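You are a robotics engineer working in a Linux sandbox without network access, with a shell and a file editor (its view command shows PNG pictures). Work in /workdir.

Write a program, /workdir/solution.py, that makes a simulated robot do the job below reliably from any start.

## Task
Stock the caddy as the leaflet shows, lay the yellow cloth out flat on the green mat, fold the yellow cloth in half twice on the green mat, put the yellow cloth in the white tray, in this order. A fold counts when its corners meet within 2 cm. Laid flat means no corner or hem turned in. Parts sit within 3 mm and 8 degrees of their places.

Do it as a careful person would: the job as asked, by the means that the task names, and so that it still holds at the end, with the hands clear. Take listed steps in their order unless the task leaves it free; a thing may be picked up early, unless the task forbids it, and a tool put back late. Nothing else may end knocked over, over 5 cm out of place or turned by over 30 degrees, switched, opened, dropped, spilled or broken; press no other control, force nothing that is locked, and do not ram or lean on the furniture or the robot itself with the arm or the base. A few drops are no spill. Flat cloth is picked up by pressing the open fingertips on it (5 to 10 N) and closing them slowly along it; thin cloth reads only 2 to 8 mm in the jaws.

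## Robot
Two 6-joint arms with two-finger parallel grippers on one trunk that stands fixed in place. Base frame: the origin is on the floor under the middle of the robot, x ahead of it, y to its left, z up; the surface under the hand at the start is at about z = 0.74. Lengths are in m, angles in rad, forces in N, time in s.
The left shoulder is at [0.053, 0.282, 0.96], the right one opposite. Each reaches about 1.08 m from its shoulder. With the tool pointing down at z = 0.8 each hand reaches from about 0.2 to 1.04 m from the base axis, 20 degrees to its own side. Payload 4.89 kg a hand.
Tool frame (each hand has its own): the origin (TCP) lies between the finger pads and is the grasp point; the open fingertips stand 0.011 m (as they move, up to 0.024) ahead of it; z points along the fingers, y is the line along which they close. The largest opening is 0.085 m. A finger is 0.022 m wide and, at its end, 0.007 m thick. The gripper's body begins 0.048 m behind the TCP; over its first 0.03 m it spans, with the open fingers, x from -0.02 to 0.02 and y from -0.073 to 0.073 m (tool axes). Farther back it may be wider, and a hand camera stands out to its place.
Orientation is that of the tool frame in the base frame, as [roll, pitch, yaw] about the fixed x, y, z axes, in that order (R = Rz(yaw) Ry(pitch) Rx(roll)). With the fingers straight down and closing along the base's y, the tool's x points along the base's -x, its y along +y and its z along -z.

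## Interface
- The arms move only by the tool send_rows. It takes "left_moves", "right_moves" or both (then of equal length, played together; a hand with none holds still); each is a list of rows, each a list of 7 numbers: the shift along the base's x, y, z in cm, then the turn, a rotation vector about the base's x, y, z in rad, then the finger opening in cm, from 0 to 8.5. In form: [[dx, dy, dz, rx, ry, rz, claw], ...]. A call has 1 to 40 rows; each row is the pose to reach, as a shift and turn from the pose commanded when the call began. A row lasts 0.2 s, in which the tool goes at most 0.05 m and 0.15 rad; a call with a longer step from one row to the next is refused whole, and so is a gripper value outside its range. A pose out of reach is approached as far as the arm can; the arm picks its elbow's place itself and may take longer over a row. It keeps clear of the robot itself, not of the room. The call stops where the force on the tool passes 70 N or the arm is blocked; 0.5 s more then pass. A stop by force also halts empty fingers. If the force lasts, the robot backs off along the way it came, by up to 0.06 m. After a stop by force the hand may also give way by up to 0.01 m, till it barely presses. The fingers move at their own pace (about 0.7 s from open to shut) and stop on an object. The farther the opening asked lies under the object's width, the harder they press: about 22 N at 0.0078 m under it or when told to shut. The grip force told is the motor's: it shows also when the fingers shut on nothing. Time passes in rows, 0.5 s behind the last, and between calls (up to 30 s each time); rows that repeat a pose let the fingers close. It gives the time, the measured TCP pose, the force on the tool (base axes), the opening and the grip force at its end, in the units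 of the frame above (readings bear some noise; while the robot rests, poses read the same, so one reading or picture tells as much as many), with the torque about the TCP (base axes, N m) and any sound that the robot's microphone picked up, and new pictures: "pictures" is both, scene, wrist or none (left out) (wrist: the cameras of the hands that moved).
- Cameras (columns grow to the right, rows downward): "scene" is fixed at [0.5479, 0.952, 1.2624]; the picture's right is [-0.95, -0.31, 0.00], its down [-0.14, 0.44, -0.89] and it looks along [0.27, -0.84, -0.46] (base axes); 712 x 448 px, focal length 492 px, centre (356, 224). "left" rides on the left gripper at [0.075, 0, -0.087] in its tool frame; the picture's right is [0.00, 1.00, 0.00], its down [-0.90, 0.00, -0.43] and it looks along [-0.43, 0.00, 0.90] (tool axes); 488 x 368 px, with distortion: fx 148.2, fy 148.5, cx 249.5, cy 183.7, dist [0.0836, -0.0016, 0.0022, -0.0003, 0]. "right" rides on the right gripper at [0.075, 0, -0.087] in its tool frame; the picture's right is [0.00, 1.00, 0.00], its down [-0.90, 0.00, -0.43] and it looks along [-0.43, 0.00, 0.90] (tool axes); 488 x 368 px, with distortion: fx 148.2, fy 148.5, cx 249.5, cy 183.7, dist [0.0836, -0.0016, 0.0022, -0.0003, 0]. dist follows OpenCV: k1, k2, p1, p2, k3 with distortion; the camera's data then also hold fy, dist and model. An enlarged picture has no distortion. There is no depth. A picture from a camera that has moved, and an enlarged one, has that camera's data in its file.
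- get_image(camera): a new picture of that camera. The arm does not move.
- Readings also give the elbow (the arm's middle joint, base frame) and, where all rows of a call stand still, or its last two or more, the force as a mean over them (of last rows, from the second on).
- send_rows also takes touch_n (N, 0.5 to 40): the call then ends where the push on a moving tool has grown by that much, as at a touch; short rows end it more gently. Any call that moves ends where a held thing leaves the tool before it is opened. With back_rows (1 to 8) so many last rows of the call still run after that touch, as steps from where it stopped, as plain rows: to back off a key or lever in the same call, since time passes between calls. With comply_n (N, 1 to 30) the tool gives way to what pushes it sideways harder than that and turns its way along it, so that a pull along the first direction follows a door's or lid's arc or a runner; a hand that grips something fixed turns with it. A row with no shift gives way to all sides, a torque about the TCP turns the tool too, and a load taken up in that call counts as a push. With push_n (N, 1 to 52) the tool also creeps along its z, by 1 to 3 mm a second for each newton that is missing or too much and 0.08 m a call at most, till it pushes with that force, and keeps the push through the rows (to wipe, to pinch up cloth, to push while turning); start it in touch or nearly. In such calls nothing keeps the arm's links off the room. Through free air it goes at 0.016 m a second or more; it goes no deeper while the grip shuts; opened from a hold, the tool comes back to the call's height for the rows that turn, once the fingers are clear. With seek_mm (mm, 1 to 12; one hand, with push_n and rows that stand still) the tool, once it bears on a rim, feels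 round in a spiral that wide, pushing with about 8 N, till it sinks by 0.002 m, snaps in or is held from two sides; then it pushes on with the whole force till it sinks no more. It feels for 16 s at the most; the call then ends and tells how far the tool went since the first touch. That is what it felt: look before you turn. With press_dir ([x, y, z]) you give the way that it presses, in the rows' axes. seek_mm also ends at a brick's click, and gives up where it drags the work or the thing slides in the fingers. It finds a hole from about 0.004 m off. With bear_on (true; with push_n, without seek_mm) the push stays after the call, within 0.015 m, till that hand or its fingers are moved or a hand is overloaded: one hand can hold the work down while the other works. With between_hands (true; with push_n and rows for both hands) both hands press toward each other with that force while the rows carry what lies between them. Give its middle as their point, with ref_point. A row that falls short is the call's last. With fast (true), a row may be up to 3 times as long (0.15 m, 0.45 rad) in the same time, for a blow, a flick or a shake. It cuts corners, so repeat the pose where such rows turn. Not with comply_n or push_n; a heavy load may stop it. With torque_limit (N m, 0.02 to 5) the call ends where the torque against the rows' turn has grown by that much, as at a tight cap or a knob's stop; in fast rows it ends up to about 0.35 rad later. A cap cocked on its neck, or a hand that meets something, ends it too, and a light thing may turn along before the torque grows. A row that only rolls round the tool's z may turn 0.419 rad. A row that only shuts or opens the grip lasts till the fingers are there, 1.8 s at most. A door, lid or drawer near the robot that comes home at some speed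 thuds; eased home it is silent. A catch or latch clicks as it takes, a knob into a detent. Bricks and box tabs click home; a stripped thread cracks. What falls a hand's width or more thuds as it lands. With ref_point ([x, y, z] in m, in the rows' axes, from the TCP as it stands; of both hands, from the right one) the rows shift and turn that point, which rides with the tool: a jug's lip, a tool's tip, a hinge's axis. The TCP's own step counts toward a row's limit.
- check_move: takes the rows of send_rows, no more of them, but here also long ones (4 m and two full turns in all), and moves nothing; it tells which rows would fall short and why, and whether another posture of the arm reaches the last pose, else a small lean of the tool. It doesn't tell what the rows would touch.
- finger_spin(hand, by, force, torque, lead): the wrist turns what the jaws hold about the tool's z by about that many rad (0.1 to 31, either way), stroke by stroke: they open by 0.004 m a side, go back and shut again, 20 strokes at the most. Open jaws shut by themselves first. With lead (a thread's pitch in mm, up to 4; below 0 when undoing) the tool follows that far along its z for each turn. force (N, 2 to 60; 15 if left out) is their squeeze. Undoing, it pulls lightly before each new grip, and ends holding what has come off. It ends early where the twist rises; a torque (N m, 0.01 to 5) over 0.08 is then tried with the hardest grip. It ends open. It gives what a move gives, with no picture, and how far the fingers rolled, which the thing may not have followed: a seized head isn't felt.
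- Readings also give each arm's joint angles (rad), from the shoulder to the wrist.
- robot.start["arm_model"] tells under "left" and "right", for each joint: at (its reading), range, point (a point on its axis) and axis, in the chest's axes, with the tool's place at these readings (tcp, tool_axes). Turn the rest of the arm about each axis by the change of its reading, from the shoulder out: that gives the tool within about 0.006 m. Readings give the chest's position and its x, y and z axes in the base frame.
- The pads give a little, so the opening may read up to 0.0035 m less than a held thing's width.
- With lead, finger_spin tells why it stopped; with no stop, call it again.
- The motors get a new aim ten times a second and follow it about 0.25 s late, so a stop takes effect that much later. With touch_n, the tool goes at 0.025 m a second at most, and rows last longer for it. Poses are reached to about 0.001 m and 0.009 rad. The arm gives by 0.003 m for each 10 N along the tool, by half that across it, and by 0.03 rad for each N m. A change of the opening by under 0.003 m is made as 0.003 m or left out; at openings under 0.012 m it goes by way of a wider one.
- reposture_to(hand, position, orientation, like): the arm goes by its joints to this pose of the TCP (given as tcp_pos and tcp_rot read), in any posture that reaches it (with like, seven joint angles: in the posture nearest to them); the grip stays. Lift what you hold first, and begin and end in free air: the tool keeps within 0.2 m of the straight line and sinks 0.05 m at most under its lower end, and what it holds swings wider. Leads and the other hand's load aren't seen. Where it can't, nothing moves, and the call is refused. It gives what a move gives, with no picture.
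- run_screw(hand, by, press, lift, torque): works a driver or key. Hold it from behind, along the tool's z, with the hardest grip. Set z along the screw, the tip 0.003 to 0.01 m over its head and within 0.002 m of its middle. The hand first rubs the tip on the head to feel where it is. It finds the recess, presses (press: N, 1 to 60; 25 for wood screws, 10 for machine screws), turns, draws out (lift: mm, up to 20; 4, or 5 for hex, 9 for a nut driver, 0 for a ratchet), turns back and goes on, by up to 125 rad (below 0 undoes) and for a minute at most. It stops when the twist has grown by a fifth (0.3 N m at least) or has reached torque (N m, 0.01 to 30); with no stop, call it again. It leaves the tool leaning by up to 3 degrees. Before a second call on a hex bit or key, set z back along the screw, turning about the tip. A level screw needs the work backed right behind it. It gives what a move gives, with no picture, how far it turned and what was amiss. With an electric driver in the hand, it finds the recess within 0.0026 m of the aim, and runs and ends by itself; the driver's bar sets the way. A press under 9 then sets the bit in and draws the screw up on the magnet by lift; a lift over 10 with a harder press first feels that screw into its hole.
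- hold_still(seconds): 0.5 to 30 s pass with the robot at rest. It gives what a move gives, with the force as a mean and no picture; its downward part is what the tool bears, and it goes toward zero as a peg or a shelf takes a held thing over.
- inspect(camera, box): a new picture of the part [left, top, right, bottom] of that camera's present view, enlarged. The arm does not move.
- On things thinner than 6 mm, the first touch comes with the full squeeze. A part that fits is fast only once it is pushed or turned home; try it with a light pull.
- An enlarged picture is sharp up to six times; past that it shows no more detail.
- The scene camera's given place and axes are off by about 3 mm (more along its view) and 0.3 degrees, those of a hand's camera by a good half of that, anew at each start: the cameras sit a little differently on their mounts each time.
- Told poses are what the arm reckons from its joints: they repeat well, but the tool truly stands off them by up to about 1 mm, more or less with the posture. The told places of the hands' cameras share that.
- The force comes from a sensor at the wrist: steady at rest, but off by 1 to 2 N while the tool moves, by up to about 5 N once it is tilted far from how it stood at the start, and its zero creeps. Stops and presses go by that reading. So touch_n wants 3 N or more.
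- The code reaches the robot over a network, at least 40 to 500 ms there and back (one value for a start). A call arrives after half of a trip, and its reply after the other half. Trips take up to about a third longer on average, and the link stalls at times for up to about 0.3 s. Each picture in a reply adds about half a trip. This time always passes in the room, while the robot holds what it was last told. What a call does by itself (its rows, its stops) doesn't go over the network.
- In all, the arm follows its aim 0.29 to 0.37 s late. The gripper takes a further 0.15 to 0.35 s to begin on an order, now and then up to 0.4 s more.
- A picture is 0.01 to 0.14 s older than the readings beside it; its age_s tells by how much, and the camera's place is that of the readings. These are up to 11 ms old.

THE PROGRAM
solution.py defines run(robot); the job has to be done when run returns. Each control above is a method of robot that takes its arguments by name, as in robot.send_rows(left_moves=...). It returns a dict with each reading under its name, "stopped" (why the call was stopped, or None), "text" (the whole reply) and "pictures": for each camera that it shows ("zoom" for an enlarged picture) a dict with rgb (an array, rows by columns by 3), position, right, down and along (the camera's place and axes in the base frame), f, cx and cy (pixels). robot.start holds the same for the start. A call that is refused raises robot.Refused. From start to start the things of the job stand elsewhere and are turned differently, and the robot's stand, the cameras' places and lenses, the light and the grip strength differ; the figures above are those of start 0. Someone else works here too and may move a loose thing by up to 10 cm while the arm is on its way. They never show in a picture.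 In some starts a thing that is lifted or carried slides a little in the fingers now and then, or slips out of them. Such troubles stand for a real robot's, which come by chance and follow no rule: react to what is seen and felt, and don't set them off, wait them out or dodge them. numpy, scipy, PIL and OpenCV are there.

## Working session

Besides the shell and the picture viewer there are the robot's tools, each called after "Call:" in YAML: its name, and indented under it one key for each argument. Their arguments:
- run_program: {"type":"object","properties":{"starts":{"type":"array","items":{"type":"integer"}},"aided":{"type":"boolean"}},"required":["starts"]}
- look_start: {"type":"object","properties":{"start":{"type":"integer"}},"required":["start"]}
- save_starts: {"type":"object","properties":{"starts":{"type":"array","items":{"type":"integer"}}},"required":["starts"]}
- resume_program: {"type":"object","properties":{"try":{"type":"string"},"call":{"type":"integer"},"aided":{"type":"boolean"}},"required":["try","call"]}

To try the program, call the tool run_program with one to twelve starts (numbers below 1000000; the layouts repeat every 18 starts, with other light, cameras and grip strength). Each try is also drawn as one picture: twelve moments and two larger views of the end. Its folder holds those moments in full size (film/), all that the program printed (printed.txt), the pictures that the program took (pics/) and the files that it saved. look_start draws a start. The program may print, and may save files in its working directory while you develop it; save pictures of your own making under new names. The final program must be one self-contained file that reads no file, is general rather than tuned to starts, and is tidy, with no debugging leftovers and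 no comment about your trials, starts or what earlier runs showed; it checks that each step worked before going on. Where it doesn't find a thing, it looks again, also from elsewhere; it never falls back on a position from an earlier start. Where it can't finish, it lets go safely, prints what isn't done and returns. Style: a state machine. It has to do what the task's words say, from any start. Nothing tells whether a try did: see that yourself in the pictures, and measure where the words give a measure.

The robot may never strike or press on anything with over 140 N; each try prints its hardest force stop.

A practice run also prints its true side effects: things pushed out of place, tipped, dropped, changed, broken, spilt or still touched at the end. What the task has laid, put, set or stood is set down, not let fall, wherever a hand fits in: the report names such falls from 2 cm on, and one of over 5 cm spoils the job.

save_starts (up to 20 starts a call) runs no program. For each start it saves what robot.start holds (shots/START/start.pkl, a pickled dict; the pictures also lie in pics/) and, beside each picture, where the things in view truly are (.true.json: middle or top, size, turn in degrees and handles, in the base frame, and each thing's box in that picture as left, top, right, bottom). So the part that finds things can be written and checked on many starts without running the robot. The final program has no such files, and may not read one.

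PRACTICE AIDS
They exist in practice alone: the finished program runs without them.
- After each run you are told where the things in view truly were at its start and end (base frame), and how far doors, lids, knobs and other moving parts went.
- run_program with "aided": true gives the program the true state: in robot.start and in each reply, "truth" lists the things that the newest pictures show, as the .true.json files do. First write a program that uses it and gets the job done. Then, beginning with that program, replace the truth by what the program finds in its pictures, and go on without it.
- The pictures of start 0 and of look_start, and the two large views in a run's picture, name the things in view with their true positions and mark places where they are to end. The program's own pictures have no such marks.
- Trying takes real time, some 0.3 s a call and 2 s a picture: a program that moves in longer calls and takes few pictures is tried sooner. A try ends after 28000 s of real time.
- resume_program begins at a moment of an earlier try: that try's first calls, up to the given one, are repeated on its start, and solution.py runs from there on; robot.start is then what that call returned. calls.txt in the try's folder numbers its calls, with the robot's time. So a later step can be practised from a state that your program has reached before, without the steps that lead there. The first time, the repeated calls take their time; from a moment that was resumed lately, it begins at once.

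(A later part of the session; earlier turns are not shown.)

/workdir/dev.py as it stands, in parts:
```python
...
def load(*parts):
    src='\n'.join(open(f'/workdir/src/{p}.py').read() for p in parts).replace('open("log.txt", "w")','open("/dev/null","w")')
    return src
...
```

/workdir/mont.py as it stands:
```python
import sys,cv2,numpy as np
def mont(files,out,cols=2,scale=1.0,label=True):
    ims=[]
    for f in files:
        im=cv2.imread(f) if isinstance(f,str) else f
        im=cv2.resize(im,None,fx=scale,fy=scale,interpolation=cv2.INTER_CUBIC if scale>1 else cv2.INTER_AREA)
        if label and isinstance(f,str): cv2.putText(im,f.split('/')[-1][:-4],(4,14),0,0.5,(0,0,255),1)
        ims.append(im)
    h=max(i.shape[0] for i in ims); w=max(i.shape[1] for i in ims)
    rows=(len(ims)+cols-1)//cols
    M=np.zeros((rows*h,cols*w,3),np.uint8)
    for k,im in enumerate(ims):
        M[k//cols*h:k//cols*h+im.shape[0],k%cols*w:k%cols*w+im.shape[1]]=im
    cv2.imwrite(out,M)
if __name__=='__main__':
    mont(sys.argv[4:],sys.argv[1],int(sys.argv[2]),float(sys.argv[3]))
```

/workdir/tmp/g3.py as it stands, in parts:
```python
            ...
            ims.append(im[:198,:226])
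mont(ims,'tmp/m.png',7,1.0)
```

```bash
cd /workdir && cat src/stock.py
```

```text
class Stocking:
    """The states in which the left hand stocks the caddy. Each one returns the next."""

    TRAVEL_Z = 0.93         # the TCP's height for passing over everything
    CARRY_Z = 0.882         # the same for the foot of a carried thing
    LOOKOUTS = ((0.72, 0.12), (0.7, 0.52), (0.86, 0.33), (0.86, 0.62), (0.88, 0.05), (0.74, -0.15))
    WRIST = ((0.13, 0.042), (0.16, 0.042), (0.19, 0.045), (0.22, 0.055), (0.26, 0.06))     # balls behind the TCP
    HANDY = 1.9             # a thing that lies with its head this way can be stood up in one turn

    def __init__(self, rig):
        self.rig = rig
        self.items = cleaning_set()
        self.caddy = Caddy(self.items, rig.palette["left"])
        self.yaw = self.pitch = 0.0
        self.item = self.plan = self.held = None
        self.calibrated = self.surveyed = False
        self.turns = 0

    def missing(self):
        return [f"stocking the {item.name}" for item in self.items if not item.stocked]

    def go(self, pos, yaw=None, pitch=None, opening=None, **options):
        """Moves the TCP in a line, turning by way of the front, where the wrist is free."""
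        rig, start = self.rig, self.rig.pos("left")
        yaw, pitch = self.yaw if yaw is None else yaw, self.pitch if pitch is None else pitch
        count = max(1, math.ceil(abs(yaw - self.yaw) / 0.8))
        way = []
        for t in np.arange(1, count + 1) / count:
            place = start + t * (pos - start)
            rot = tool(self.yaw + t * (yaw - self.yaw), self.pitch + t * (pitch - self.pitch))
            way.append((place, rig.within_reach("left", place, rot), opening))
        self.yaw, self.pitch = yaw, pitch
        stop = rig.move(left=way, **options)
        if stop and "touch_n" not in options:
            raise Failure(stop)
        return stop

    def rise(self, above=0.0):
        pos = self.rig.pos("left")
        if pos[2] < self.TRAVEL_Z + above - 0.01:
            rot = self.rig.within_reach("left", at(pos, self.TRAVEL_Z + above), self.rig.rot("left"))
            if self.rig.move(left=[(at(pos, self.TRAVEL_Z + above), rot, None)]):
                raise Failure("the hand can't rise")

    def free_spot(self):
        return self.caddy.middle + (-0.18, -0.36)

    def room(self, tcps, rots, opening, beside):
        """For each pose of the hand, its least distance from all but the thing `beside`; -1 out of reach."""
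        hull = hand_hull(opening)
        padding = np.r_[np.zeros(len(hull)), [radius for _, radius in self.WRIST]]
        hull = np.vstack([hull, [(0, 0, -behind) for behind, _ in self.WRIST]])
        points = tcps[:, None] + np.einsum("nij,kj->nki", rots, hull)
        posts = np.array([post for item in self.items if item is not beside for post in item.posts()])
        posts = posts[np.argsort(np.linalg.norm(posts[:, :2] - tcps[0, :2], axis=1))[:70]]
        outside = np.linalg.norm(points[:, :, None, :2] - posts[:, :2], axis=-1) - posts[:, 2]
        above = points[:, :, None, 2] - posts[:, 3]
        gaps = np.where(above > 0, np.hypot(np.maximum(outside, 0), above), outside).min(2) - padding
        floor = points[..., 2] - padding - np.where(self.caddy.covers(points, 0.004), CADDY_Z, TABLE_Z)
        fits = [self.rig.reaches("left", p, r) and self.rig.reaches("left", p + 0.06 * UP, r) for p, r in zip(tcps, rots)]
        return np.where(fits, np.minimum(np.minimum(gaps, 3 * floor).min(1), 0.012), -1)

    def grip_point(self, item, foot, rot):
        """Where the TCP is when the hand, turned as `rot`, holds the item standing at `foot`."""
        dip = 0.011 * abs(rot[2, 0])
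        reach = fingertip(item.width) - 0.008
        return foot + (item.grip + dip + 0.008 * -rot[2, 2]) * UP - reach * rot[:, 2]

    def plan_grip(self, item):
        """The yaw for taking, the pitch and the yaw for putting that leave the hand the most room."""
        ends = [(item.foot, item.yaw, 0.014), (self.caddy.seat(item), self.caddy.yaw + QUARTER, 0.008)]
        plans = []
        for pitch in (0.52, -0.52) if item.tall else (0, 0.15, -0.15, 0.3, -0.3, 0.45, -0.45):
            choices = []
            for foot, along, play in ends:
                yaws = np.arange(-2.7, 2.71, 0.15) if item.round else wrap(along + vec(0, math.pi))
                rots = np.array([tool(yaw, pitch) for yaw in yaws])
                tcps = np.array([self.grip_point(item, foot, rot) for rot in rots])
                choices.append((yaws, self.room(tcps, rots, item.width + play, item)))
            (take, take_gaps), (put, put_gaps) = choices
            gaps = np.minimum.outer(take_gaps, put_gaps)
            worth = (gaps + 0.2 * np.add.outer(take_gaps, put_gaps) - 0.005 * abs(pitch)
                     - 0.0005 * (abs(np.subtract.outer(take, put)) + abs(take)[:, None]))
            i, j = np.unravel_index(worth.argmax(), worth.shape)
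            plans.append((worth[i, j], gaps[i, j], take[i], pitch, put[j]))
        _, gap, *plan = max(plans)
        log('PLAN', item.name, gap, np.array(plan))  #dbg
        self.gap = gap  #dbg
        if gap < -0.004:
            raise Failure(f"no room to handle the {item.name}")
        return plan

    def fallen_point(self, item, level, rot):
        """Where the TCP is when the hand, turned as `rot`, holds the item at a level as it lies."""
        tip = item.foot + level * item.frame[:, 2] + 0.008 * rot[:, 2]
        ground = max(item.points()[:, 2].min(), TABLE_Z + 0.001)
        tip[2] = max(tip[2], ground + 0.003 + 0.011 * abs(rot[2, 0]))
        return tip - fingertip(item.widths(level, 0.011).max()) * rot[:, 2]

    def fallen_grips(self, item):
        """The grips on a fallen thing that leave the hand room, as (room, level, opening, yaw, pitch)."""
        free = item.round and item.frame[2, 2] < -0.9
        yaws = np.arange(-2.7, 2.71, 0.45) if free else wrap(bearing(item.closing()) + vec(QUARTER, -QUARTER))
        angles = list(itertools.product(yaws, np.linspace(-0.9, 0.9, 19)))
        rots = np.array([tool(*pair) for pair in angles])
        for level in item.holds():
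            opening = min(item.widths(level, 0.025).max() + 0.012, OPEN)
            tcps = np.array([self.fallen_point(item, level, rot) for rot in rots])
            for room, tcp, rot, pair in zip(self.room(tcps, rots, opening, item), tcps, rots, angles):
                x, _, z = ((item.points() - tcp) @ rot).T
                at_palm = np.any(z < np.where(abs(x) < 0.03, -0.044, -0.07))
                at_leaflet = (tcp - 0.25 * rot[:, 2])[0] > max(self.caddy.middle[0], tcp[0]) + 0.03
                if room > 0 and not at_palm and not at_leaflet:
                    yield room, level, opening, *pair

    def plan_turn(self, item):
        """A grip on a fallen thing, with the yaw and pitch that set it down upright or else a step nearer to that."""
        axis, spot = item.frame[:, 2], self.free_spot()
        goals = ((0, 0), (QUARTER, self.HANDY), (-QUARTER, self.HANDY - math.pi), (QUARTER, 0), (math.pi, 0))
        plans = []
        for room, level, opening, yaw, pitch in self.fallen_grips(item):
            held = (item.points() - self.fallen_point(item, level, tool(yaw, pitch))) @ tool(yaw, pitch)
            for rank, (tilt, end_yaw) in enumerate(goals):
                end_pitch = wrap(pitch + math.atan2(axis[:2] @ heading(yaw), axis[2]) - tilt)
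                if -0.5 < end_pitch < 0.78:
                    rot = tool(end_yaw, end_pitch)
                    tcp = at(spot, TABLE_Z + 0.002 - (held @ rot[2]).min())
                    if self.room(tcp[None], rot[None], opening, item)[0] > 0.003:
                        worth = room - 0.005 * max(abs(pitch), abs(end_pitch)) - 0.1 * abs(level - item.waist)
                        plans.append((room > 0.004, -rank, worth, (level, opening, yaw, pitch, end_yaw, end_pitch)))
                        break
        log('TURN', item.name, len(plans), *([max(plans)[1], max(plans)[2], np.array(max(plans)[3])] if plans else []))  #dbg
        return max(plans)[-1] if plans else None

    def calibrate(self):
        """Finds how the hand's camera sits on its mount, from the caddy's rings seen at three yaws."""
        rig, caddy = self.rig, self.caddy
        sights = []
        for yaw in (0.0, 1.4, -1.4):
            self.go(at(caddy.middle - (0.05, 0), self.TRAVEL_Z), yaw, 0.0, OPEN, hold=1)
            view = rig.zoom("left", caddy.corners(0.005), "calib")
            sights += [(view, item, view.pixels(point)) for item, point in caddy.rings(view).items()]
        if len(sights) < 12:
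            raise Failure("the caddy's rings don't show")

        def misfit(x):
            caddy.middle, caddy.yaw = x[6:8], x[8]
            misses = [(view.shifted(x[:6]).on_level(pixel, CADDY_Z) - caddy.pocket(item))[:2] / 0.0003
                      for view, item, pixel in sights]
            return np.concatenate([*misses, x[:3] / 0.002, x[3:6] / 0.004])

        best = optimize.least_squares(misfit, vec(*np.zeros(6), *caddy.middle, caddy.yaw), x_scale=0.001, loss="soft_l1")
        log('CALIB', len(sights), best.x * 1000, np.abs(misfit(best.x)).max())  #dbg
        rig.error["left"], caddy.middle, caddy.yaw = best.x[:6], best.x[6:8], best.x[8]
        self.calibrated = True

    def begin(self):
        self.rig.move(right=[(resting_place("right"), tool(), OPEN)])
        return self.survey

    def look_from(self, x, y):
        self.go(vec(x, y, 1.02), 0.0, 0.0, OPEN, hold=1)
        return self.rig.zoom("left", box_points((x - 0.2, y - 0.27), (x + 0.25, y + 0.27), TABLE_Z), "survey")

    def survey(self):
        """Looks over the bench for the caddy and all that isn't in it yet, from more places where one doesn't show."""
        self.rise()
        views = [self.look_from(*place) for place in self.LOOKOUTS[:3]]
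        found = [item for item in self.items if item.stocked]
        if not self.calibrated or 2 * len(self.caddy.rings(views[2])) < len(self.items) - len(found):
            self.caddy.search(views[2])
            for item in found:
                self.caddy.enter(item)
        for item in sorted(self.items, key=lambda item: item.colour == "black"):
            if not item.stocked:
                before = item.foot
                item.doubtful |= not item.upright
                if item.search(views, found, before if item.doubtful else None) < 0.55:
                    views += [self.look_from(*place) for place in self.LOOKOUTS[len(views):]]
                    item.search(views, found, before)
                item.doubtful |= item.share(*views) < 0.45 or (before is not None and length(item.foot - before) > 0.008)
                log('FOUND', item.name, item.share(*views), off(self.rig, item), item.doubtful)  #dbg
                found.append(item)
        if not self.calibrated:
            self.calibrate()
        self.surveyed = True
        return self.examine

    def examine(self):
        """Looks from three sides at each thing that may have fallen over."""
        rig, caddy = self.rig, self.caddy
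        for item in (item for item in self.items if item.doubtful):
            views, guess = [], item.middle[:2]
            self.rise()
            for offset in ((-0.06, 0), (0.13, 0.15), (0.13, -0.15)):
                place = np.minimum(guess + offset, (caddy.middle[0] + 0.06, 1))
                self.go(at(place, self.TRAVEL_Z), 0.0, 0.0, OPEN, hold=1)
                views.append(rig.zoom("left", box_points(guess - 0.09, guess + 0.09, CADDY_Z), "examine"))
            item.fit_fallen(views)
            log('EXAM', item.name, item.share(*views), item.middle, math.degrees(math.acos(item.frame[2, 2])), math.degrees(bearing(item.frame[:, 2])), true_thing(rig, item.name))  #dbg
            item.stocked &= item.upright and length(item.foot - caddy.seat(item)) < 0.006
            if item.share(*views) < 0.5:
                item.decoys.append(guess)
                raise Failure(f"the {item.name} doesn't show")
            if item.upright:
                levels = (POCKET_Z, CADDY_Z) if caddy.covers(item.foot, 0) else (TABLE_Z,)
                item.foot = at(item.middle, min(levels, key=lambda z: abs(z - item.foot[2])))
                item.frame = turn(item.yaw * UP)
            item.doubtful = False
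        return self.locate

    def locate(self):
        """Measures the next thing from above, after a look at its neighbours."""
        rig = self.rig
        item = self.item = next((item for item in self.items if not item.stocked), None)
        if item is None:
            return self.inspect
        yaw = self.plan_grip(item)[0] if item.upright else 0.0
        self.rise()
        aside = 0.1 * (item.round and item.upright) * across(heading(yaw))  # shows its side; the jaws centre it that way
        self.go(at(item.middle[:2] + 0.07 * heading(yaw) + aside, self.TRAVEL_Z), yaw, 0.0, OPEN, hold=1)
        if not self.surveyed:
            view = rig.zoom("left", box_points(item.foot - 0.2, item.foot + 0.2, TABLE_Z), "around")
            for other in self.items:
                if not other.stocked and 0.08 < length((other.foot - view.position)[:2]) < 0.25:
                    log('  near', other.name, other.share(view))  #dbg
                    if other.share(view) < 0.3:
                        return self.survey
        self.surveyed = False
        reach = 0.05 if item.upright else 0.08
        view = rig.zoom("left", box_points(item.middle - reach, item.middle + reach, item.middle[2]), "top")
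        moved = item.fit(view)
        log('TOP', item.name, item.share(view), moved, off(rig, item))  #dbg
        if item.share(view) < 0.45 or moved > 0.02:
            raise Failure(f"the {item.name} isn't where it was")
        return self.take if item.upright else self.turn_up

    def grasp(self, tcp, width):
        """Goes down beside the thing and closes on it."""
        rig, item = self.rig, self.item
        if self.go(tcp, touch_n=6, hold=1):
            raise Failure(f"something is in the way at the {item.name}")
        rig.move(left=[(None, None, width - 0.012)], hold=2)
        log('GRIP', rig.width("left"))  #dbg
        if abs(rig.width("left") - width) > 0.008:
            raise Failure(f"missed the {item.name}")
        self.held = (item.points() - rig.pos("left")) @ rig.rot("left")

    def take(self):
        rig, item = self.rig, self.item
        yaw, pitch, _ = self.plan = self.plan_grip(item)
        grip = self.grip_point(item, item.foot, tool(yaw, pitch))
        top = item.foot[2] + item.height
        self.go(at(grip, max(0.905, top + 0.04)), yaw, pitch, item.width + 0.014)
        self.go(at(grip, top + 0.04), hold=1)
        view = rig.zoom("left", box_points(item.foot - 0.035, item.foot + 0.035, item.foot[2], top), "pre")
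        moved = item.fit(view)
        log('PRE', item.share(view), moved * 1000)  #dbg
        if item.share(view) < 0.45 or moved > 0.005:
            raise Failure(f"the {item.name} has moved")
        self.grasp(grip, item.width)
        return self.put

    def put(self):
        rig, item, caddy = self.rig, self.item, self.caddy
        _, pitch, yaw = self.plan

        def holding(z):
            return self.grip_point(item, at(caddy.pocket(item), z), tool(yaw, pitch))

        def foot_z():
            return rig.pos("left")[2] - holding(0)[2]

        self.go(at(rig.pos("left"), holding(self.CARRY_Z)[2]), step=0.03)
        DROP(self, holding(self.CARRY_Z), yaw)  #dbg
        self.go(holding(self.CARRY_Z), yaw, step=0.035, hold=1)
        rings = caddy.rings(rig.zoom("left", caddy.corners(0), "rings"))
        before = caddy.pocket(item)  #dbg
        if not rings:
            raise Failure("the caddy isn't where it was")
        caddy.settle(rings)
        log('RINGS', len(rings), (caddy.pocket(item) - before) * 1000, caddy.yaw)  #dbg
        if not item.round:
            yaw += wrap(caddy.yaw + QUARTER - yaw, math.pi)
        self.go(holding(CADDY_Z + 0.06), yaw)
        self.go(holding(CADDY_Z + 0.012), step=0.025, hold=1)
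        self.go(holding(POCKET_Z - 0.003), step=0.003, touch_n=5)
        log('DOWN', foot_z(), rig.force('left'))  #dbg
        if foot_z() > POCKET_Z + 0.008:
            rig.move(left=[(None, None, None)], hold=4, push_n=9, seek_mm=5, press_dir=[0, 0, -1])
            log('SEEK', foot_z(), (rig.pos('left') - holding(foot_z())) * 1000)  #dbg
        if foot_z() > POCKET_Z + 0.012:
            raise Failure(f"the {item.name} doesn't go into its pocket")
        if not self.holds():
            raise Failure(f"the {item.name} slipped from the hand")
        self.let_go(0.008)
        caddy.enter(item)
        self.turns = 0
        return self.locate

    def turn_up(self):
        """Takes a fallen thing and sets it down at the free spot, upright or nearer to that."""
        item = self.item
        self.turns += 1
        if self.turns > 12:
            raise Failure(f"the {item.name} won't stand")
        plan = self.plan_turn(item)
        if plan is None or (self.turns % 3 == 0 and length(item.middle[:2] - self.free_spot()) > 0.08):
            return self.nudge
        level, opening, yaw, pitch, *end = plan
        grip = self.fallen_point(item, level, tool(yaw, pitch))
        self.go(at(grip, self.TRAVEL_Z), yaw, pitch, opening)
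        self.go(grip + 0.05 * UP, step=0.02, hold=1)
        self.grasp(grip, item.widths(level, 0.011).max())
        self.set_down(*end)
        item.doubtful = True
        return self.examine

    def nudge(self):
        """Draws a fallen thing a little way into the open, with the fingertips on top of it."""
        item, strokes = self.item, []
        closing, width = item.closing(), item.widths(item.waist, 0.011).max()
        rot = tool(wrap(bearing(closing) + QUARTER, math.pi))
        for way in (closing, -closing, across(closing), -across(closing)):
            runs = np.outer((0.015, 0.025, 0.04), at(way, 0))
            gain = self.room(self.fallen_point(item, item.waist, rot) + runs, np.array([rot] * 3), width, item).sum()
            top = at(item.middle[:2] - 0.008 * way, item.points()[:, 2].max() + TIP + 0.003)
            for yaw in wrap(bearing(way) + vec(0, math.pi)):
                room = self.room(top + runs - runs[0], np.array([tool(yaw)] * 3), 0.0, item).min()
                strokes.append((gain + 5 * room, top, way, yaw))
        _, top, way, yaw = max(strokes, key=lambda stroke: stroke[0])
        log('NUDGE', np.array([s[0] for s in strokes]), way, top)  #dbg
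        self.go(at(top, self.TRAVEL_Z), yaw, 0.0, 0.0)
        self.go(top + 0.05 * UP)
        self.go(top, touch_n=6, hold=1)
        self.rig.move(left=[(None, None, None)] * 5 + [(self.rig.pos("left") + at(0.036 * way, 0), None, None)],
                      step=0.006, push_n=4, press_dir=[0, 0, -1])
        item.doubtful = True
        return self.examine

    def holds(self):
        return self.held is not None and self.rig.width("left") > self.rig.grip["left"] + 0.003

    def set_down(self, yaw, pitch):
        """Carries what the hand holds to the free spot and lowers it until it touches."""
        spot = self.free_spot()
        lowest = (self.held @ tool(yaw, pitch).T)[:, 2].min()
        self.rise(0.02)
        self.go(at(spot, self.TRAVEL_Z + 0.02), step=0.035, pitch=0.0)
        self.go(at(spot, TABLE_Z + 0.11), yaw, pitch)
        self.go(at(spot, TABLE_Z + 0.02 - lowest), step=0.025, hold=1)
        self.go(at(spot, TABLE_Z - 0.015 - lowest), step=0.003, touch_n=5)
        log('SETDOWN', self.rig.pos('left')[2] + lowest, self.rig.force('left'))  #dbg
        self.item.foot, self.item.frame = at(spot, TABLE_Z), np.eye(3)
        self.let_go(0.016)

    def let_go(self, play):
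        self.rig.move(left=[(None, None, min(self.rig.width("left") + play, OPEN))], hold=1)
        self.held = None
        self.rise()

    def inspect(self):
        """Checks that each thing sits in its pocket."""
        self.go(at(self.caddy.middle - (0.05, 0), 1.0), 0.0, 0.0, OPEN, hold=1)
        view = self.rig.zoom("left", self.caddy.corners(0.04), "stocked")
        for item in self.items:
            item.doubtful = item.share(view) < 0.45
            log('CHECK', item.name, item.share(view), off(self.rig, item), true_thing(self.rig, item.name))  #dbg
        self.item = None
        if any(item.doubtful for item in self.items):
            self.examine()
        return self.survey if self.missing() else None

    def recover(self):
        """Sets down what the hand still holds, and lets a fallen thing come to rest."""
        if self.holds():
            self.set_down(0.0, self.pitch)
        elif self.rig.pos("left")[2] < self.TRAVEL_Z - 0.01:
            self.let_go(0.004)
        self.held = None
        self.rig.robot.hold_still(seconds=3)
        if self.item and self.calibrated:
            self.item.doubtful = True
        return self.survey
def DROP(*a): pass  #dbg
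def off(rig, item):  #dbg
    t = true_thing(rig, item.name)  #dbg
    return None if t is None else (np.round((item.foot[:2] + item.frame[:2, 2] * item.height / 2 - t['centre'][:2]) * 1000, 1), None if item.round else round(wrap(math.degrees(item.yaw) - t['yaw'], 180), 1))  #dbg
```

```bash
cd /workdir && cp -r src tmp/src_043 && cat tmp/sub.py && grep -vE "^  #|^  near" runs/041_start12/log.txt | cut -c1-200 | tail -75
```

```text
def sub(f,a,b):
    f='src/'+f+'.py'; s=open(f).read(); assert s.count(a)==1,(f,a,s.count(a)); open(f,'w').write(s.replace(a,b))
PLAN lens tissue pack 0.0119 [0.3986 0.     1.5719]
TOP lens tissue pack 0.9881 0.001 (array([0.1, 1. ]), 0.6)
STATE take 188.7
PLAN lens tissue pack 0.0119 [0.3936 0.     1.5719]
PRE 0.9791 0.7261
GRIP 0.0195
STATE put 199.2
RINGS 2 [-0.4902 -0.4305  0.    ] 0.0011
DOWN 0.7885 [-0.1 -0.8  0.3]
SEEK 0.7873 [-2.0074  5.1014  0.    ]
FAIL put the lens tissue pack doesn't go into its pocket
   cloth [63, 79, 119, 176, 192, 211] [[0.67, -0.303, 0.747], [0.749, -0.299, 0.741], [0.777, -0.355, 0.747], [0.67, -0.495, 0.741]] 0.28 0.799
STATE recover 228.1
SETDOWN 0.7376 [ 0.2 -0.9  1.6]
STATE survey 246.2
FOUND lens tissue pack 0.9773 (array([-0.1,  0.5]), 0.8) True
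FOUND finger cot tub 0.8045 (array([-0.2,  0.4]), None) False
FOUND lens brush 0.7824 (array([-0.5,  0.7]), None) False
STATE examine 260.1
  fallen [22820, 22775, 20271, 20142, 13600, 13600] [22915, 22917] 0.0302
EXAM lens tissue pack 0.9743 [ 0.7081 -0.0192  0.7653] 0.3171 -166.3844 {'name': 'lens tissue pack', 'centre': [0.708, -0.02, 0.773], 'size': [0.07, 0.02, 0.062], 'yaw': -180.0, 'tilt': 0, 'foot_top_z
STATE locate 272.2
PLAN lens tissue pack 0.012 [ 0.0099 -0.15    1.5708]
TOP lens tissue pack 0.9944 0.0002 (array([-0. ,  0.6]), 0.4)
STATE take 277.8
PLAN lens tissue pack 0.012 [ 0.0068 -0.15    1.5708]
PRE 0.9961 0.2905
GRIP 0.0195
STATE put 288.2
RINGS 2 [-1.4076  0.5797  0.    ] 0.0
DOWN 0.7886 [-0.7 -1.6  4. ]
SEEK 0.7659 [-0.8924  1.2411 -0.    ]
FAIL put the lens tissue pack doesn't go into its pocket
   cloth [63, 79, 119, 176, 192, 211] [[0.67, -0.303, 0.747], [0.749, -0.299, 0.741], [0.777, -0.355, 0.747], [0.67, -0.495, 0.741]] 0.28 0.799
STATE recover 309.4
SETDOWN 0.7406 [ 0.1 -0.5  1.3]
STATE survey 327.5
FOUND lens tissue pack 0.9778 (array([-0.7, -0.3]), 0.4) True
FOUND finger cot tub 0.8009 (array([-0. ,  0.5]), None) False
FOUND lens brush 0.7782 (array([-0.4,  0.7]), None) False
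STATE examine 340.4
  fallen [22567, 22395, 20087, 20032, 13456, 13456] [22652, 22652] 0.03
EXAM lens tissue pack 0.977 [ 0.7072 -0.019   0.7653] 0.3691 146.3639 {'name': 'lens tissue pack', 'centre': [0.708, -0.019, 0.773], 'size': [0.07, 0.02, 0.062], 'yaw': 180.0, 'tilt': 0, 'foot_top_z':
STATE locate 351.8
PLAN lens tissue pack 0.012 [-0.0027  0.15   -1.5708]
TOP lens tissue pack 0.9942 0.0001 (array([-0.7,  0. ]), -0.1)
STATE take 357.8
PLAN lens tissue pack 0.012 [-0.0018  0.15   -1.5708]
PRE 0.9962 0.082
GRIP 0.0195
STATE put 368.5
FAIL put stopped in row 8 (left hand): the held thing left the tool; the commanded pose is now the measured one
   cloth [63, 79, 119, 176, 192, 211] [[0.67, -0.303, 0.747], [0.749, -0.299, 0.741], [0.777, -0.355, 0.747], [0.67, -0.495, 0.741]] 0.28 0.799
STATE recover 373.2
STATE survey 373.2
FOUND lens tissue pack 0.971 (array([0.1, 0.4]), 0.6) True
FOUND finger cot tub 0.8082 (array([-0. ,  0.2]), None) False
FOUND lens brush 0.7885 (array([-0.3,  0.6]), None) False
STATE examine 387.7
  fallen [29463, 28872, 26446, 26405, 19075, 18807] [29600, 29603] 0.0317
EXAM lens tissue pack 0.9786 [0.7578 0.1084 0.7647] 0.1085 -33.5255 {'name': 'lens tissue pack', 'centre': [0.758, 0.108, 0.773], 'size': [0.07, 0.02, 0.062], 'yaw': 149.0, 'tilt': 0, 'foot_top_z': [0
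STATE locate 399.0
PLAN lens tissue pack 0.012 [-0.5335  0.15   -1.5708]
TOP lens tissue pack 0.9938 0.0003 (array([-0.1,  0.2]), 0.4)
STATE take 406.0
PLAN lens tissue pack 0.012 [-0.5335  0.15   -1.5708]
PRE 0.9923 0.1146
GRIP 0.0195
STATE put 416.5
FAIL put the caddy isn't where it was
   cloth [63, 79, 119, 176, 192, 211] [[0.67, -0.303, 0.747], [0.749, -0.299, 0.741], [0.777, -0.355, 0.747], [0.67, -0.495, 0.741]] 0.28 0.799
STATE recover 421.5
FAIL recover stopped in row 14 (left hand): the held thing left the tool; the commanded pose is now the measured one
   cloth [63, 79, 119, 176, 192, 211] [[0.67, -0.303, 0.747], [0.749, -0.299, 0.741], [0.777, -0.355, 0.747], [0.67, -0.495, 0.741]] 0.28 0.799
STATE recover 430.1
```

```bash
cd /workdir && cat src/items.py
```

```text
# ---------------------------------------------------------------- the things to stock

CIRCLE = np.array([heading(a) for a in np.arange(24) * math.pi / 12])
PACK = np.array([(3.5, 1), (-3.5, 1), (-3.5, -1), (3.5, -1)])
CADDY_Z, POCKET_Z = 0.768, 0.748
CADDY_HALF = vec(0.065, 0.1225)


class Item:
    """One thing of the set. Its shape is a stack of bands, (colours, height, radius, height, radius, ...) in mm.

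    A band with the colour "any" may look like anything, as labels and shaded white do.
    Its pose is the middle of its foot and a frame whose z runs from there to its head.
    """

    def __init__(self, name, colour, pocket, grip, width, bands, section=CIRCLE):
        self.name, self.colour, self.section = name, colour, section
        self.pocket, self.grip, self.width = vec(*pocket) / 1000, grip / 1000, width / 1000
        self.bands = [(band[0].split(), vec(*band[1:]).reshape(-1, 2) / 1000) for band in bands]
        self.profile = np.vstack([profile for _, profile in self.bands])
        self.height, self.radius = self.profile.max(0)
        self.waist = 0.4 * self.height
        self.round = section is CIRCLE
        self.tall = self.height - self.grip > 0.065     # its head has to pass beside the palm
        self.foot, self.frame = None, np.eye(3)
        self.stocked = self.doubtful = False
        self.decoys = []

    @property
    def yaw(self):
        return bearing(self.frame[:, 0])

    @property
    def upright(self):
        return self.frame[2, 2] > 0.98

    @property
    def middle(self):
        return self.foot + self.waist * self.frame[:, 2]

    def rings(self, profile, foot, frame):
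        heights = np.repeat(profile[:, :1], len(self.section), 0)
        return foot + np.hstack([np.kron(profile[:, 1:], self.section), heights]) @ frame.T

    def points(self):
        return self.rings(self.profile, self.foot, self.frame)

    def posts(self):
        """Upright cylinders (x, y, radius, top) that enclose it."""
        levels = np.linspace(0.01, self.height, 12 if self.round else 5)
        radii = np.interp(levels - 0.003, *self.profile.T).clip(0.007) + (0 if self.round else 0.0015)
        bulge = length(self.frame[:2, 2])
        return [(x, y, r, z + bulge * r) for level, r in zip(levels, radii)
                for aside in ([0] if self.round else np.linspace(-0.029, 0.029, 7))
                for x, y, z in [self.foot + self.frame @ (aside, 0, level)]]

    def closing(self):
        """A level direction square to its axis along which the jaws can close on it."""
        return unit(across(self.frame[:, 2]) if self.round else self.frame[:2, self.thin_side()])

    def thin_side(self):
        return int(abs(self.frame[2, 1]) < 0.6)

    def widths(self, level, reach):
        """Its widths along that direction, within `reach` of a level over its foot."""
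        radii = np.interp(level + np.linspace(-reach, reach, 13), *self.profile.T)
        return 2 * radii * (1 if self.round else self.section[0, self.thin_side()])

    def holds(self):
        """The levels at which it is even enough to be gripped."""
        levels = [self.waist, *np.linspace(0.002, self.height - 0.002, 8)]
        return [level for level in levels if np.ptp(self.widths(level, 0.011)) < 0.005 < self.widths(level, 0.011).min() / 2]

    def votes(self, views, points, probes):
        """For a grid of points, the share of the probes around each that have its colour in the views."""
        layers = [np.dstack([view.shares[self.colour], view.clear]) for view in views]
        hits, seen = sum(view.sample(points + probe, layer)
                         for view, layer in zip(views, layers) for probe in probes).transpose(2, 0, 1)
        return cv2.GaussianBlur(hits / np.maximum(seen, 1.8 * len(probes)), (0, 0), 1)

    def search(self, views, others, fallen_near):
        """Stands it where the bench looks most like it in all the views; gives how well it shows there."""
        points = plan_grid((0.54, -0.3), (1.12, 0.74), TABLE_Z, 0.004)
        score = self.votes(views, points, [at(0.65 * r * offset, z) for colours, profile in self.bands
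                                           if colours == [self.colour] for offset in CIRCLE[::8]
                                           for z, r in (profile[0] * 0.7 + profile[1] * 0.3, profile[-1])])
        if fallen_near is not None:
            for level in (0, CADDY_Z - TABLE_Z):
                lump = [at(0.3 * self.width * offset, level + 0.6 * self.width) for offset in CIRCLE[::4]]
                score = np.maximum(score, self.votes(views, points, lump))
            score *= 1 - 0.5 * np.linalg.norm(points - fallen_near, axis=-1)
        for decoy in self.decoys:
            score[np.linalg.norm(points[..., :2] - decoy, axis=-1) < 0.05] *= 0.6
        for other in others:
            score[np.linalg.norm((points - other.middle)[..., :2], axis=-1) < other.radius + self.radius + 0.004] = 0
        self.foot, self.frame = points[np.unravel_index(score.argmax(), score.shape)], np.eye(3)
        self.fit(*views)
        return max(float(score.max()), self.share(*views))

    def match(self, view, foot, frame):
        """Draws it into a view; gives a score, and the agreeing and the whole area of its telling parts."""
        level = (view.position - foot) @ frame[:, 2]
        bands = sorted(self.bands, key=lambda band: -abs(band[1][[0, -1], 0].mean() - level))
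        uv = [view.pixels(self.rings(profile, foot, frame)) for _, profile in bands]
        size = vec(*view.rgb.shape[1::-1])
        low = np.clip(np.floor(np.vstack(uv).min(0)) - 2, 0, size - 2).astype(int)
        high = np.clip(np.ceil(np.vstack(uv).max(0)) + 3, low + 1, size).astype(int)
        window = np.s_[low[1]:high[1], low[0]:high[0]]
        agree, telling = np.zeros((2, *(high - low)[::-1]), np.float32)
        for (colours, _), points in zip(bands, uv):
            fine = np.zeros(3 * (high - low)[::-1], np.uint8)
            cv2.fillConvexPoly(fine, cv2.convexHull(np.int32(((points - low) * 3 + 1) * 16)), 255, shift=4)
            band = cv2.resize(fine, tuple(high - low), interpolation=cv2.INTER_AREA) / np.float32(255)
            agree += band * (sum(view.shares[c][window] for c in colours if c != "any") - agree)
            telling += band * (("any" not in colours) - telling)
        hits, area = float((agree * telling).sum()), float((view.clear[window] * telling).sum())
        return (float(agree.sum()) + hits - area) / 2, hits, area

    def refine(self, views, middle, frame, freedoms, effort):
        """The best score near a pose, with its middle and frame; `freedoms` picks among three shifts and turns."""
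        def pose(values):
            step = np.zeros(6)
            step[freedoms] = values
            return middle + step[:3] / 1000, turn(step[3:] / 30) @ frame

        def misfit(values):
            place, axes = pose(values)
            return -sum(self.match(view, place - self.waist * axes[:, 2], axes)[0] for view in views)

        simplex = np.vstack([np.zeros(len(freedoms)), 4 * np.eye(len(freedoms))])
        best = optimize.minimize(misfit, simplex[0], method="Nelder-Mead",
                                 options=dict(initial_simplex=simplex, xatol=0.05, fatol=np.inf, maxfev=effort))
        return -best.fun, *pose(best.x)

    def share(self, *views):
        """How much of it has its colours in the views."""
        _, hits, area = np.sum([self.match(view, self.foot, self.frame) for view in views], 0)
        return (hits + 20) / (area + 20)

    def fit(self, *views):
        """Refines its place and its yaw; gives how far that moved it."""
        before = self.middle
        if self.upright and not self.round:
            self.frame = max((turn(angle * UP) @ self.frame for angle in np.arange(0, math.pi, 0.13)),
                             key=lambda frame: sum(self.match(view, self.foot, frame)[0] for view in views))
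        freedoms = [0, 1] if self.round and self.upright else [0, 1, 5]
        _, middle, self.frame = self.refine(views, before, self.frame, freedoms, 150)
        self.foot = middle - self.waist * self.frame[:, 2]
        return length(middle - before)

    def fit_fallen(self, views):
        """Finds its whole pose from close views, whether it stands, lies or is on its head."""
        grids = [plan_grid(self.middle[:2] - 0.08, self.middle[:2] + 0.08, z, 0.003) for z in np.arange(0.745, 0.83, 0.006)]
        votes = np.array([self.votes(views, grid, np.zeros((1, 3))) for grid in grids])
        weights = np.maximum(votes - 0.85 * votes.max(), 0) + 1e-12
        lump = np.tensordot(weights, np.array(grids), 3) / weights.sum()
        lying = [turn(QUARTER * vec(0, 1, 0)) @ turn(roll * UP) for roll in ([0] if self.round else [0, QUARTER])]
        frames = [turn(yaw * UP) @ frame for frame in lying for yaw in np.arange(12) * math.pi / 6]
        frames += [turn(yaw * UP) @ np.diag([1.0, way, way]) for way in (1, -1)
                   for yaw in np.arange(1 if self.round else 6) * math.pi / 6]
        rough = sorted((self.refine(views, lump, frame, [0, 1, 2], 30) for frame in frames), key=lambda pose: -pose[0])
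        poses = [self.refine(views, middle, frame, list(range(6)), 250) for _, middle, frame in rough[:4]]
        _, middle, frame = max(poses, key=lambda pose: pose[0])
        poses = [self.refine(views, *pose, list(range(6)), 250) for pose in ((middle, frame), self.reversed(middle, frame))]
        log('  fallen', [round(p[0]) for p in rough[:6]], [round(p[0]) for p in poses], self.print_level(views, *poses[0][1:]) if not self.round else '')  #dbg
        _, middle, self.frame = max(poses, key=lambda pose: pose[0] if self.round else self.print_level(views, *pose[1:]))
        self.foot = middle - self.waist * self.frame[:, 2]

    def reversed(self, middle, frame):
        """The pose with head and foot exchanged."""
        return middle + (self.height - 2 * self.waist) * frame[:, 2], frame * (1, -1, -1)

    def print_level(self, views, middle, frame):
        """How high the print lies on the pack's faces; its large lettering is at the head."""
        x, z = np.meshgrid(np.linspace(-0.029, 0.029, 80), np.linspace(0.005, self.height - 0.005, 80))
        ink = np.zeros(x.shape)
        for view in views:
            facing = unit(view.position - middle) @ frame[:, 1]
            face = np.dstack([x, np.full(x.shape, math.copysign(self.radius, facing)), z - self.waist])
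            light = view.sample(middle + face @ frame.T)[..., :2].mean(-1)
            ink += facing ** 2 * np.maximum(0.9 - light / (np.percentile(light, 75) + 1), 0)
        return float((ink * z).sum() / (ink.sum() + 1e-9))


def cleaning_set():
    """The set in the leaflet's order; pockets are given from the caddy's middle, with x ahead."""
    def dropper(name, colour, y):
        return Item(name, colour, (32.1, y), 32, 32, [
            (colour, 0, 16, 14, 16), (colour + " any", 14, 16, 37, 16), (colour, 37, 16, 49, 16, 60, 8),
            (colour, 61, 9.5, 75, 9.5), (colour, 75, 4.5, 90, 1.8)])

    return [
        Item("air blower", "orange", (32.1, 84.4), 37, 52, [
            ("black", 0, 17, 20, 17), ("orange", 20, 17, 32, 23.5, 48, 26, 64, 23, 78, 14.5, 86, 6),
            ("black", 86, 6, 125, 2)]),
        dropper("acetone dropper", "red", 14.6),
        dropper("alcohol dropper", "blue", -42.1),
        Item("swab tube", "green", (32.1, -95.8), 40, 25, [
            ("green", 0, 12.5, 38, 12.5), ("green any", 38, 12.5, 58, 12.5), ("green", 58, 12.5, 80, 12.5),
            ("white any", 80, 13.5, 95, 13.5)]),
        Item("inspection loupe", "black", (-32.1, 91.3), 30, 32.5, [
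            ("black", 0, 20, 26, 20, 29, 16.3), ("black", 29, 16.3, 46, 16.3), ("any", 46, 12, 46, 12)]),
        Item("lens tissue pack", "yellow", (-32.1, 17.6), 34, 20, [("yellow", 0, 10, 62, 10)], PACK),
        Item("finger cot tub", "pink", (-32.1, -52.1), 30, 32, [
            ("pink", 0, 15, 40, 15), ("pink", 40, 16, 50, 16), ("white any", 50, 12, 50, 12)]),
        Item("lens brush", "purple", (-32.1, -99.8), 29, 21, [
            ("purple", 0, 9, 3, 10.5, 25, 10.5, 53, 8), ("any", 53, 7.7, 66, 7.7),
            ("black", 66, 7.7, 82, 10, 90, 6)]),
    ]


class Caddy:
    """Found by the coloured rings round its pockets."""

    def __init__(self, items, palette):
        self.items, self.palette = items, palette
        self.middle, self.yaw = None, 0.0

    def pocket(self, item):
        return at(self.middle, CADDY_Z) + turn(self.yaw * UP) @ at(item.pocket, 0)

    def seat(self, item):
        return at(self.pocket(item), POCKET_Z)

    def enter(self, item):
        """Notes that the item sits in its pocket."""
        item.foot, item.frame, item.stocked = self.seat(item), turn((self.yaw + QUARTER) * UP), True

    def corners(self, margin):
        return box_points(self.middle - CADDY_HALF - margin, self.middle + CADDY_HALF + margin, CADDY_Z)

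    def covers(self, points, margin):
        local = (points[..., :2] - self.middle) @ turn(self.yaw * UP)[:2, :2]
        return (abs(local) < CADDY_HALF + margin).all(-1)

    def responses(self, chart, items):
        """For each item, how much each place of the chart looks like the middle of its ring."""
        tint = self.palette.tint(chart.rgb)
        reach = int(0.05 / chart.cell)
        x, y = np.mgrid[-reach:reach + 1, -reach:reach + 1] * chart.cell
        for item in items:
            outside = np.hypot(x, y) - item.bands[0][1][:2, 1].max()
            if not item.round:
                cos, sin = heading(self.yaw)
                outside = np.maximum(abs(x * cos + y * sin) - 0.01, abs(y * cos - x * sin) - 0.035)
            ring, beside = (np.exp(-0.5 * ((outside - gap) / 0.0006) ** 2) for gap in (0.0041, 0.0068))
            inside = np.exp(-0.5 * ((outside - 0.0018) / 0.0004) ** 2)
            kernel = ring / ring.sum() - 0.5 * (beside / beside.sum() + inside / inside.sum())
            colour, white = (vec(*Palette.TINTS[name][:3]) * (1, 1, 0.5) for name in (item.colour, "white"))
            nearness = -np.linalg.norm(tint * (1, 1, 0.5) - colour, axis=-1) / length(white - colour)
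            yield item, cv2.filter2D(np.float32(nearness), -1, np.float32(kernel))

    def search(self, view):
        chart = Chart(view, (0.62, -0.02), (1.14, 0.7), CADDY_Z, 0.0015)
        maps = [(item, cv2.dilate(response, np.ones((3, 3)))) for item, response in self.responses(chart, self.items)]
        best = 0
        for yaw in np.arange(-0.6, 0.6, 0.025):
            shifts = [np.rint((turn(yaw * UP)[:2, :2] @ item.pocket) / chart.cell).astype(int) for item, _ in maps]
            total = sum(np.roll(response, -shift, (0, 1)) for (_, response), shift in zip(maps, shifts))
            if total.max() > best:
                best, self.yaw = total.max(), yaw
                self.middle = chart.points[np.unravel_index(total.argmax(), total.shape)][:2]

    def rings(self, view):
        """The middles of the empty pockets' rings that show clearly near where they are expected."""
        chart = Chart(view, self.middle - CADDY_HALF - 0.03, self.middle + CADDY_HALF + 0.03, CADDY_Z, 0.0005)
        found = {}
        for item, response in self.responses(chart, [item for item in self.items if not item.stocked]):
            response[np.linalg.norm(chart.points - self.pocket(item), axis=-1) > 0.007] = 0
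            peak = np.maximum(response - 0.7 * response.max(), 0)
            log('   ring', item.colour, response.max()) if LOUD else 0  #dbg
            if response.max() > 0.24:
                found[item] = np.tensordot(peak, chart.points, 2) / peak.sum()
        return found

    def settle(self, rings):
        """Moves the caddy's pose onto measured rings."""
        seen, drawn = np.array([p[:2] for p in rings.values()]), np.array([item.pocket for item in rings])
        if len(rings) > 2:
            a, b = drawn - drawn.mean(0), seen - seen.mean(0)
            self.yaw = math.atan2(np.sum(a[:, 0] * b[:, 1] - a[:, 1] * b[:, 0]), np.sum(a * b))
        self.middle = seen.mean(0) - turn(self.yaw * UP)[:2, :2] @ drawn.mean(0)
LOUD = False  #dbg
```

```bash
cd /workdir && grep -n -A22 "STATE put 199.2" runs/041_start12/log.txt | cut -c1-330; grep -A14 "STATE put 288.2" runs/041_start12/log.txt | cut -c1-330; ls runs/041_start12 | tr '\n' ' '; grep -E "^(DOWN|SEEK|GRIP|PLAN)" runs/041_start12/log.txt | head -30
```

```text
188:STATE put 199.2
189-  #101 t=201.3 l:[0.7734, 0.5283, 0.9392] F[-0.2, -0.5, -0.4] w0.0195 g24.1
190-  #102 t=204.6 l:[0.8555, 0.3585, 0.9399] F[-0.4, -0.1, -0.3] w0.0195 g23.6
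191-  #103 zoom left rings
192-RINGS 2 [-0.4902 -0.4305  0.    ] 0.0011
193-  #104 t=206.9 l:[0.8546, 0.3579, 0.8862] F[-0.1, -0.2, 0.0] w0.0195 g24.0
194-  #105 t=208.6 l:[0.8559, 0.3576, 0.8504] F[-4.5, -1.1, 22.7] w0.0195 g23.6
195-  #106 t=210.2 l:[0.8563, 0.3582, 0.8464] F[-0.1, -0.8, 0.3] w0.0195 g24.1 stopped in row 3 (left hand): the force on the tool changed by as much as was asked; the commanded pose now lies on the row's line, as far along as th
196-DOWN 0.7885 [-0.1 -0.8  0.3]
197-  #107 t=228.1 l:[0.8529, 0.3633, 0.8452] F[-0.9, -2.2, 7.4] w0.0195 g23.7 the left tool went since the first touch: [-0.0028, 0.0047, -0.0003]
198-SEEK 0.7873 [-2.0074  5.1014  0.    ]
199-FAIL put the lens tissue pack doesn't go into its pocket
200-  #108 zoom scene fail
201-   cloth [63, 79, 119, 176, 192, 211] [[0.67, -0.303, 0.747], [0.749, -0.299, 0.741], [0.777, -0.355, 0.747], [0.67, -0.495, 0.741]] 0.28 0.799
202-STATE recover 228.1
203-  #109 t=230.5 l:[0.8528, 0.3639, 0.9456] F[-0.1, -0.5, -0.1] w0.0195 g23.7
204-  #110 t=234.0 l:[0.7068, -0.0191, 0.9501] F[0.3, -0.5, 0.0] w0.0195 g24.1
205-  #111 t=237.9 l:[0.7071, -0.0198, 0.8496] F[-0.2, -0.3, 0.4] w0.0195 g24.3
206-  #112 t=239.6 l:[0.7069, -0.0194, 0.8181] F[-0.2, -0.8, 0.5] w0.0195 g23.0
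207-  #113 t=242.6 l:[0.7073, -0.0197, 0.7959] F[0.2, -0.9, 1.6] w0.0195 g23.9 stopped in row 10 (left hand): the force on the tool changed by as much as was asked; the commanded pose now lies on the row's line, as far along as t
208-SETDOWN 0.7376 [ 0.2 -0.9  1.6]
209-  #114 t=244.4 l:[0.7073, -0.0197, 0.7959] F[0.2, -0.3, 0.3] w0.0355 g0.1
210-  #115 t=246.2 l:[0.7073, -0.0192, 0.9302] F[-0.1, -0.1, -0.1] w0.0355 g0.0
STATE put 288.2
  #135 t=290.4 l:[0.7102, -0.0193, 0.9418] F[0.2, -0.4, -0.3] w0.0195 g23.6
  #136 t=294.5 l:[0.8567, 0.3595, 0.941] F[0.2, -0.6, -0.4] w0.0195 g24.0
  #137 zoom left rings
RINGS 2 [-1.4076  0.5797  0.    ] 0.0
  #138 t=296.7 l:[0.8545, 0.3609, 0.8877] F[0.9, -0.4, -0.3] w0.0195 g23.5
  #139 t=298.4 l:[0.856, 0.3593, 0.8481] F[-2.8, -3.8, 18.5] w0.0195 g23.9
  #140 t=300.0 l:[0.8559, 0.3596, 0.8479] F[-0.7, -1.6, 4.0] w0.0195 g23.7 stopped in row 3 (left hand): the force on the tool changed by as much as was asked; the commanded pose now lies on the row's line, as far along as th
DOWN 0.7886 [-0.7 -1.6  4. ]
  #141 t=309.4 l:[0.8541, 0.3618, 0.8252] F[-0.5, -0.8, 1.1] w0.0195 g24.0 the left tool went since the first touch: [-0.0015, 0.0021, -0.0226] stopped in row 5 (left hand): it sank and bears again, or is held from two sides; the commanded pose is now the measured one
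SEEK 0.7659 [-0.8924  1.2411 -0.    ]
FAIL put the lens tissue pack doesn't go into its pocket
  #142 zoom scene fail
   cloth [63, 79, 119, 176, 192, 211] [[0.67, -0.303, 0.747], [0.749, -0.299, 0.741], [0.777, -0.355, 0.747], [0.67, -0.495, 0.741]] 0.28 0.799
STATE recover 309.4
calls.txt film film.png log.txt pics printed.txt solution.py z003_survey.pkl z005_survey.pkl z007_survey.pkl z009_calib.pkl z011_calib.pkl z013_calib.pkl z015_top.pkl z018_pre.pkl z023_rings.pkl z030_around.pkl z031_top.pkl z034_pre.pkl z039_rings.pkl z046_around.pkl z047_top.pkl z050_pre.pkl z055_rings.pkl z062_around.pkl z063_top.pkl z066_pre.pkl z071_rings.pkl z078_around.pkl z079_top.pkl z082_pre.pkl z087_rings.pkl z094_around.pkl z095_top.pkl z098_pre.pkl z103_rings.pkl z108_fail.pkl z117_survey.pkl z119_survey.pkl z121_survey.pkl z123_examine.pkl z125_examine.pkl z127_examine.pkl z129_top.pkl z132_pre.pkl z137_rings.pkl z142_fail.pkl z151_survey.pkl z153_survey.pkl z155_survey.pkl z157_examine.pkl z159_examine.pkl z161_examine.pkl z163_top.pkl z166_pre.pkl z171_fail.pkl z173_survey.pkl z175_survey.pkl z177_survey.pkl z179_examine.pkl z181_examine.pkl z183_examine.pkl z185_top.pkl z188_pre.pkl z193_rings.pkl z194_fail.pkl z197_fail.pkl PLAN air blower 0.012 [0.3  0.52 0.3 ]
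PLAN air blower 0.012 [0.3  0.52 0.3 ]
GRIP 0.0452
DOWN 0.7493 [-0.9 -0.6  2.4]
PLAN acetone dropper 0.012 [-0.75  0.   -0.75]
PLAN acetone dropper 0.012 [-0.75  0.   -0.75]
GRIP 0.0315
DOWN 0.7482 [1.  0.  0.7]
PLAN alcohol dropper 0.012 [-0.75  0.   -0.75]
PLAN alcohol dropper 0.012 [-0.75  0.   -0.75]
GRIP 0.0315
DOWN 0.7478 [0.5 0.3 0.8]
PLAN swab tube 0.012 [-0.9  0.  -0.9]
PLAN swab tube 0.012 [-0.9  0.  -0.9]
GRIP 0.0248
DOWN 0.7503 [ 0.2 -0.1  2.2]
PLAN inspection loupe 0.012 [0.15 0.   0.6 ]
PLAN inspection loupe 0.012 [0.15 0.   0.6 ]
GRIP 0.0325
DOWN 0.748 [ 0.  -0.6  1.1]
PLAN lens tissue pack 0.0119 [0.3986 0.     1.5719]
PLAN lens tissue pack 0.0119 [0.3936 0.     1.5719]
GRIP 0.0195
DOWN 0.7885 [-0.1 -0.8  0.3]
SEEK 0.7873 [-2.0074  5.1014  0.    ]
PLAN lens tissue pack 0.012 [ 0.0099 -0.15    1.5708]
PLAN lens tissue pack 0.012 [ 0.0068 -0.15    1.5708]
GRIP 0.0195
DOWN 0.7886 [-0.7 -1.6  4. ]
SEEK 0.7659 [-0.8924  1.2411 -0.    ]
```

```bash
cd /workdir && python3 - <<'E'
import pickle,cv2
from mont import mont
ims=[]
for n in ('z098_pre','z103_rings','z108_fail','z121_survey','z137_rings','z142_fail'):
    d=pickle.load(open(f'runs/041_start12/{n}.pkl','rb')); im=d['pic']['rgb'][:,:,::-1].copy()
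    if im.shape[1]>500: im=im[:,62:650]
    im=cv2.resize(im,(600,457)); cv2.putText(im,n,(3,14),0,0.5,(0,0,255),1); ims.append(im)
    if n in('z103_rings','z121_survey'):
        for t in d['truth'] or []: print(n,t['name'],t.get('centre'),t.get('tilt'),t.get('yaw'))
mont(ims,'tmp/m.png',3,1.0)
E
```

```text
z103_rings air blower [0.921, 0.426, 0.81] 0 70.0
z103_rings acetone dropper [0.921, 0.356, 0.793] 0 -68.0
z103_rings alcohol dropper [0.921, 0.299, 0.793] 0 -86.0
z103_rings swab tube [0.868, 0.353, 0.781] 90 7.0
z103_rings inspection loupe [0.855, 0.432, 0.771] 0 -70.0
z103_rings lens tissue pack [0.855, 0.359, 0.913] 0 -90.0
z103_rings finger cot tub [0.688, 0.181, 0.765] 0 7.0
z103_rings lens brush [0.686, 0.385, 0.786] 0 -54.0
z103_rings yellow cloth [0.72, -0.392, 0.758] None None
z103_rings green mat None None -90.0
z103_rings white tray None None -79.0
z103_rings cleaning caddy [0.89, 0.34, 0.754] 0 -90.0
z103_rings leaflet [1.158, 0.293, 0.873] 0 -84.0
z121_survey air blower [0.921, 0.426, 0.81] 0 70.0
z121_survey acetone dropper [0.921, 0.356, 0.793] 0 -68.0
z121_survey alcohol dropper [0.921, 0.299, 0.793] 0 -86.0
z121_survey swab tube [0.869, 0.359, 0.781] 90 10.0
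z121_survey inspection loupe [0.855, 0.432, 0.771] 0 -70.0
z121_survey lens tissue pack [0.708, -0.02, 0.773] 0 -180.0
z121_survey finger cot tub [0.688, 0.181, 0.765] 0 7.0
z121_survey lens brush [0.686, 0.385, 0.786] 0 -54.0
z121_survey yellow cloth [0.72, -0.392, 0.758] None None
z121_survey green mat None None -90.0
z121_survey white tray None None -79.0
z121_survey cleaning caddy [0.89, 0.34, 0.754] 0 -90.0
z121_survey leaflet [1.158, 0.293, 0.873] 0 -84.0
```

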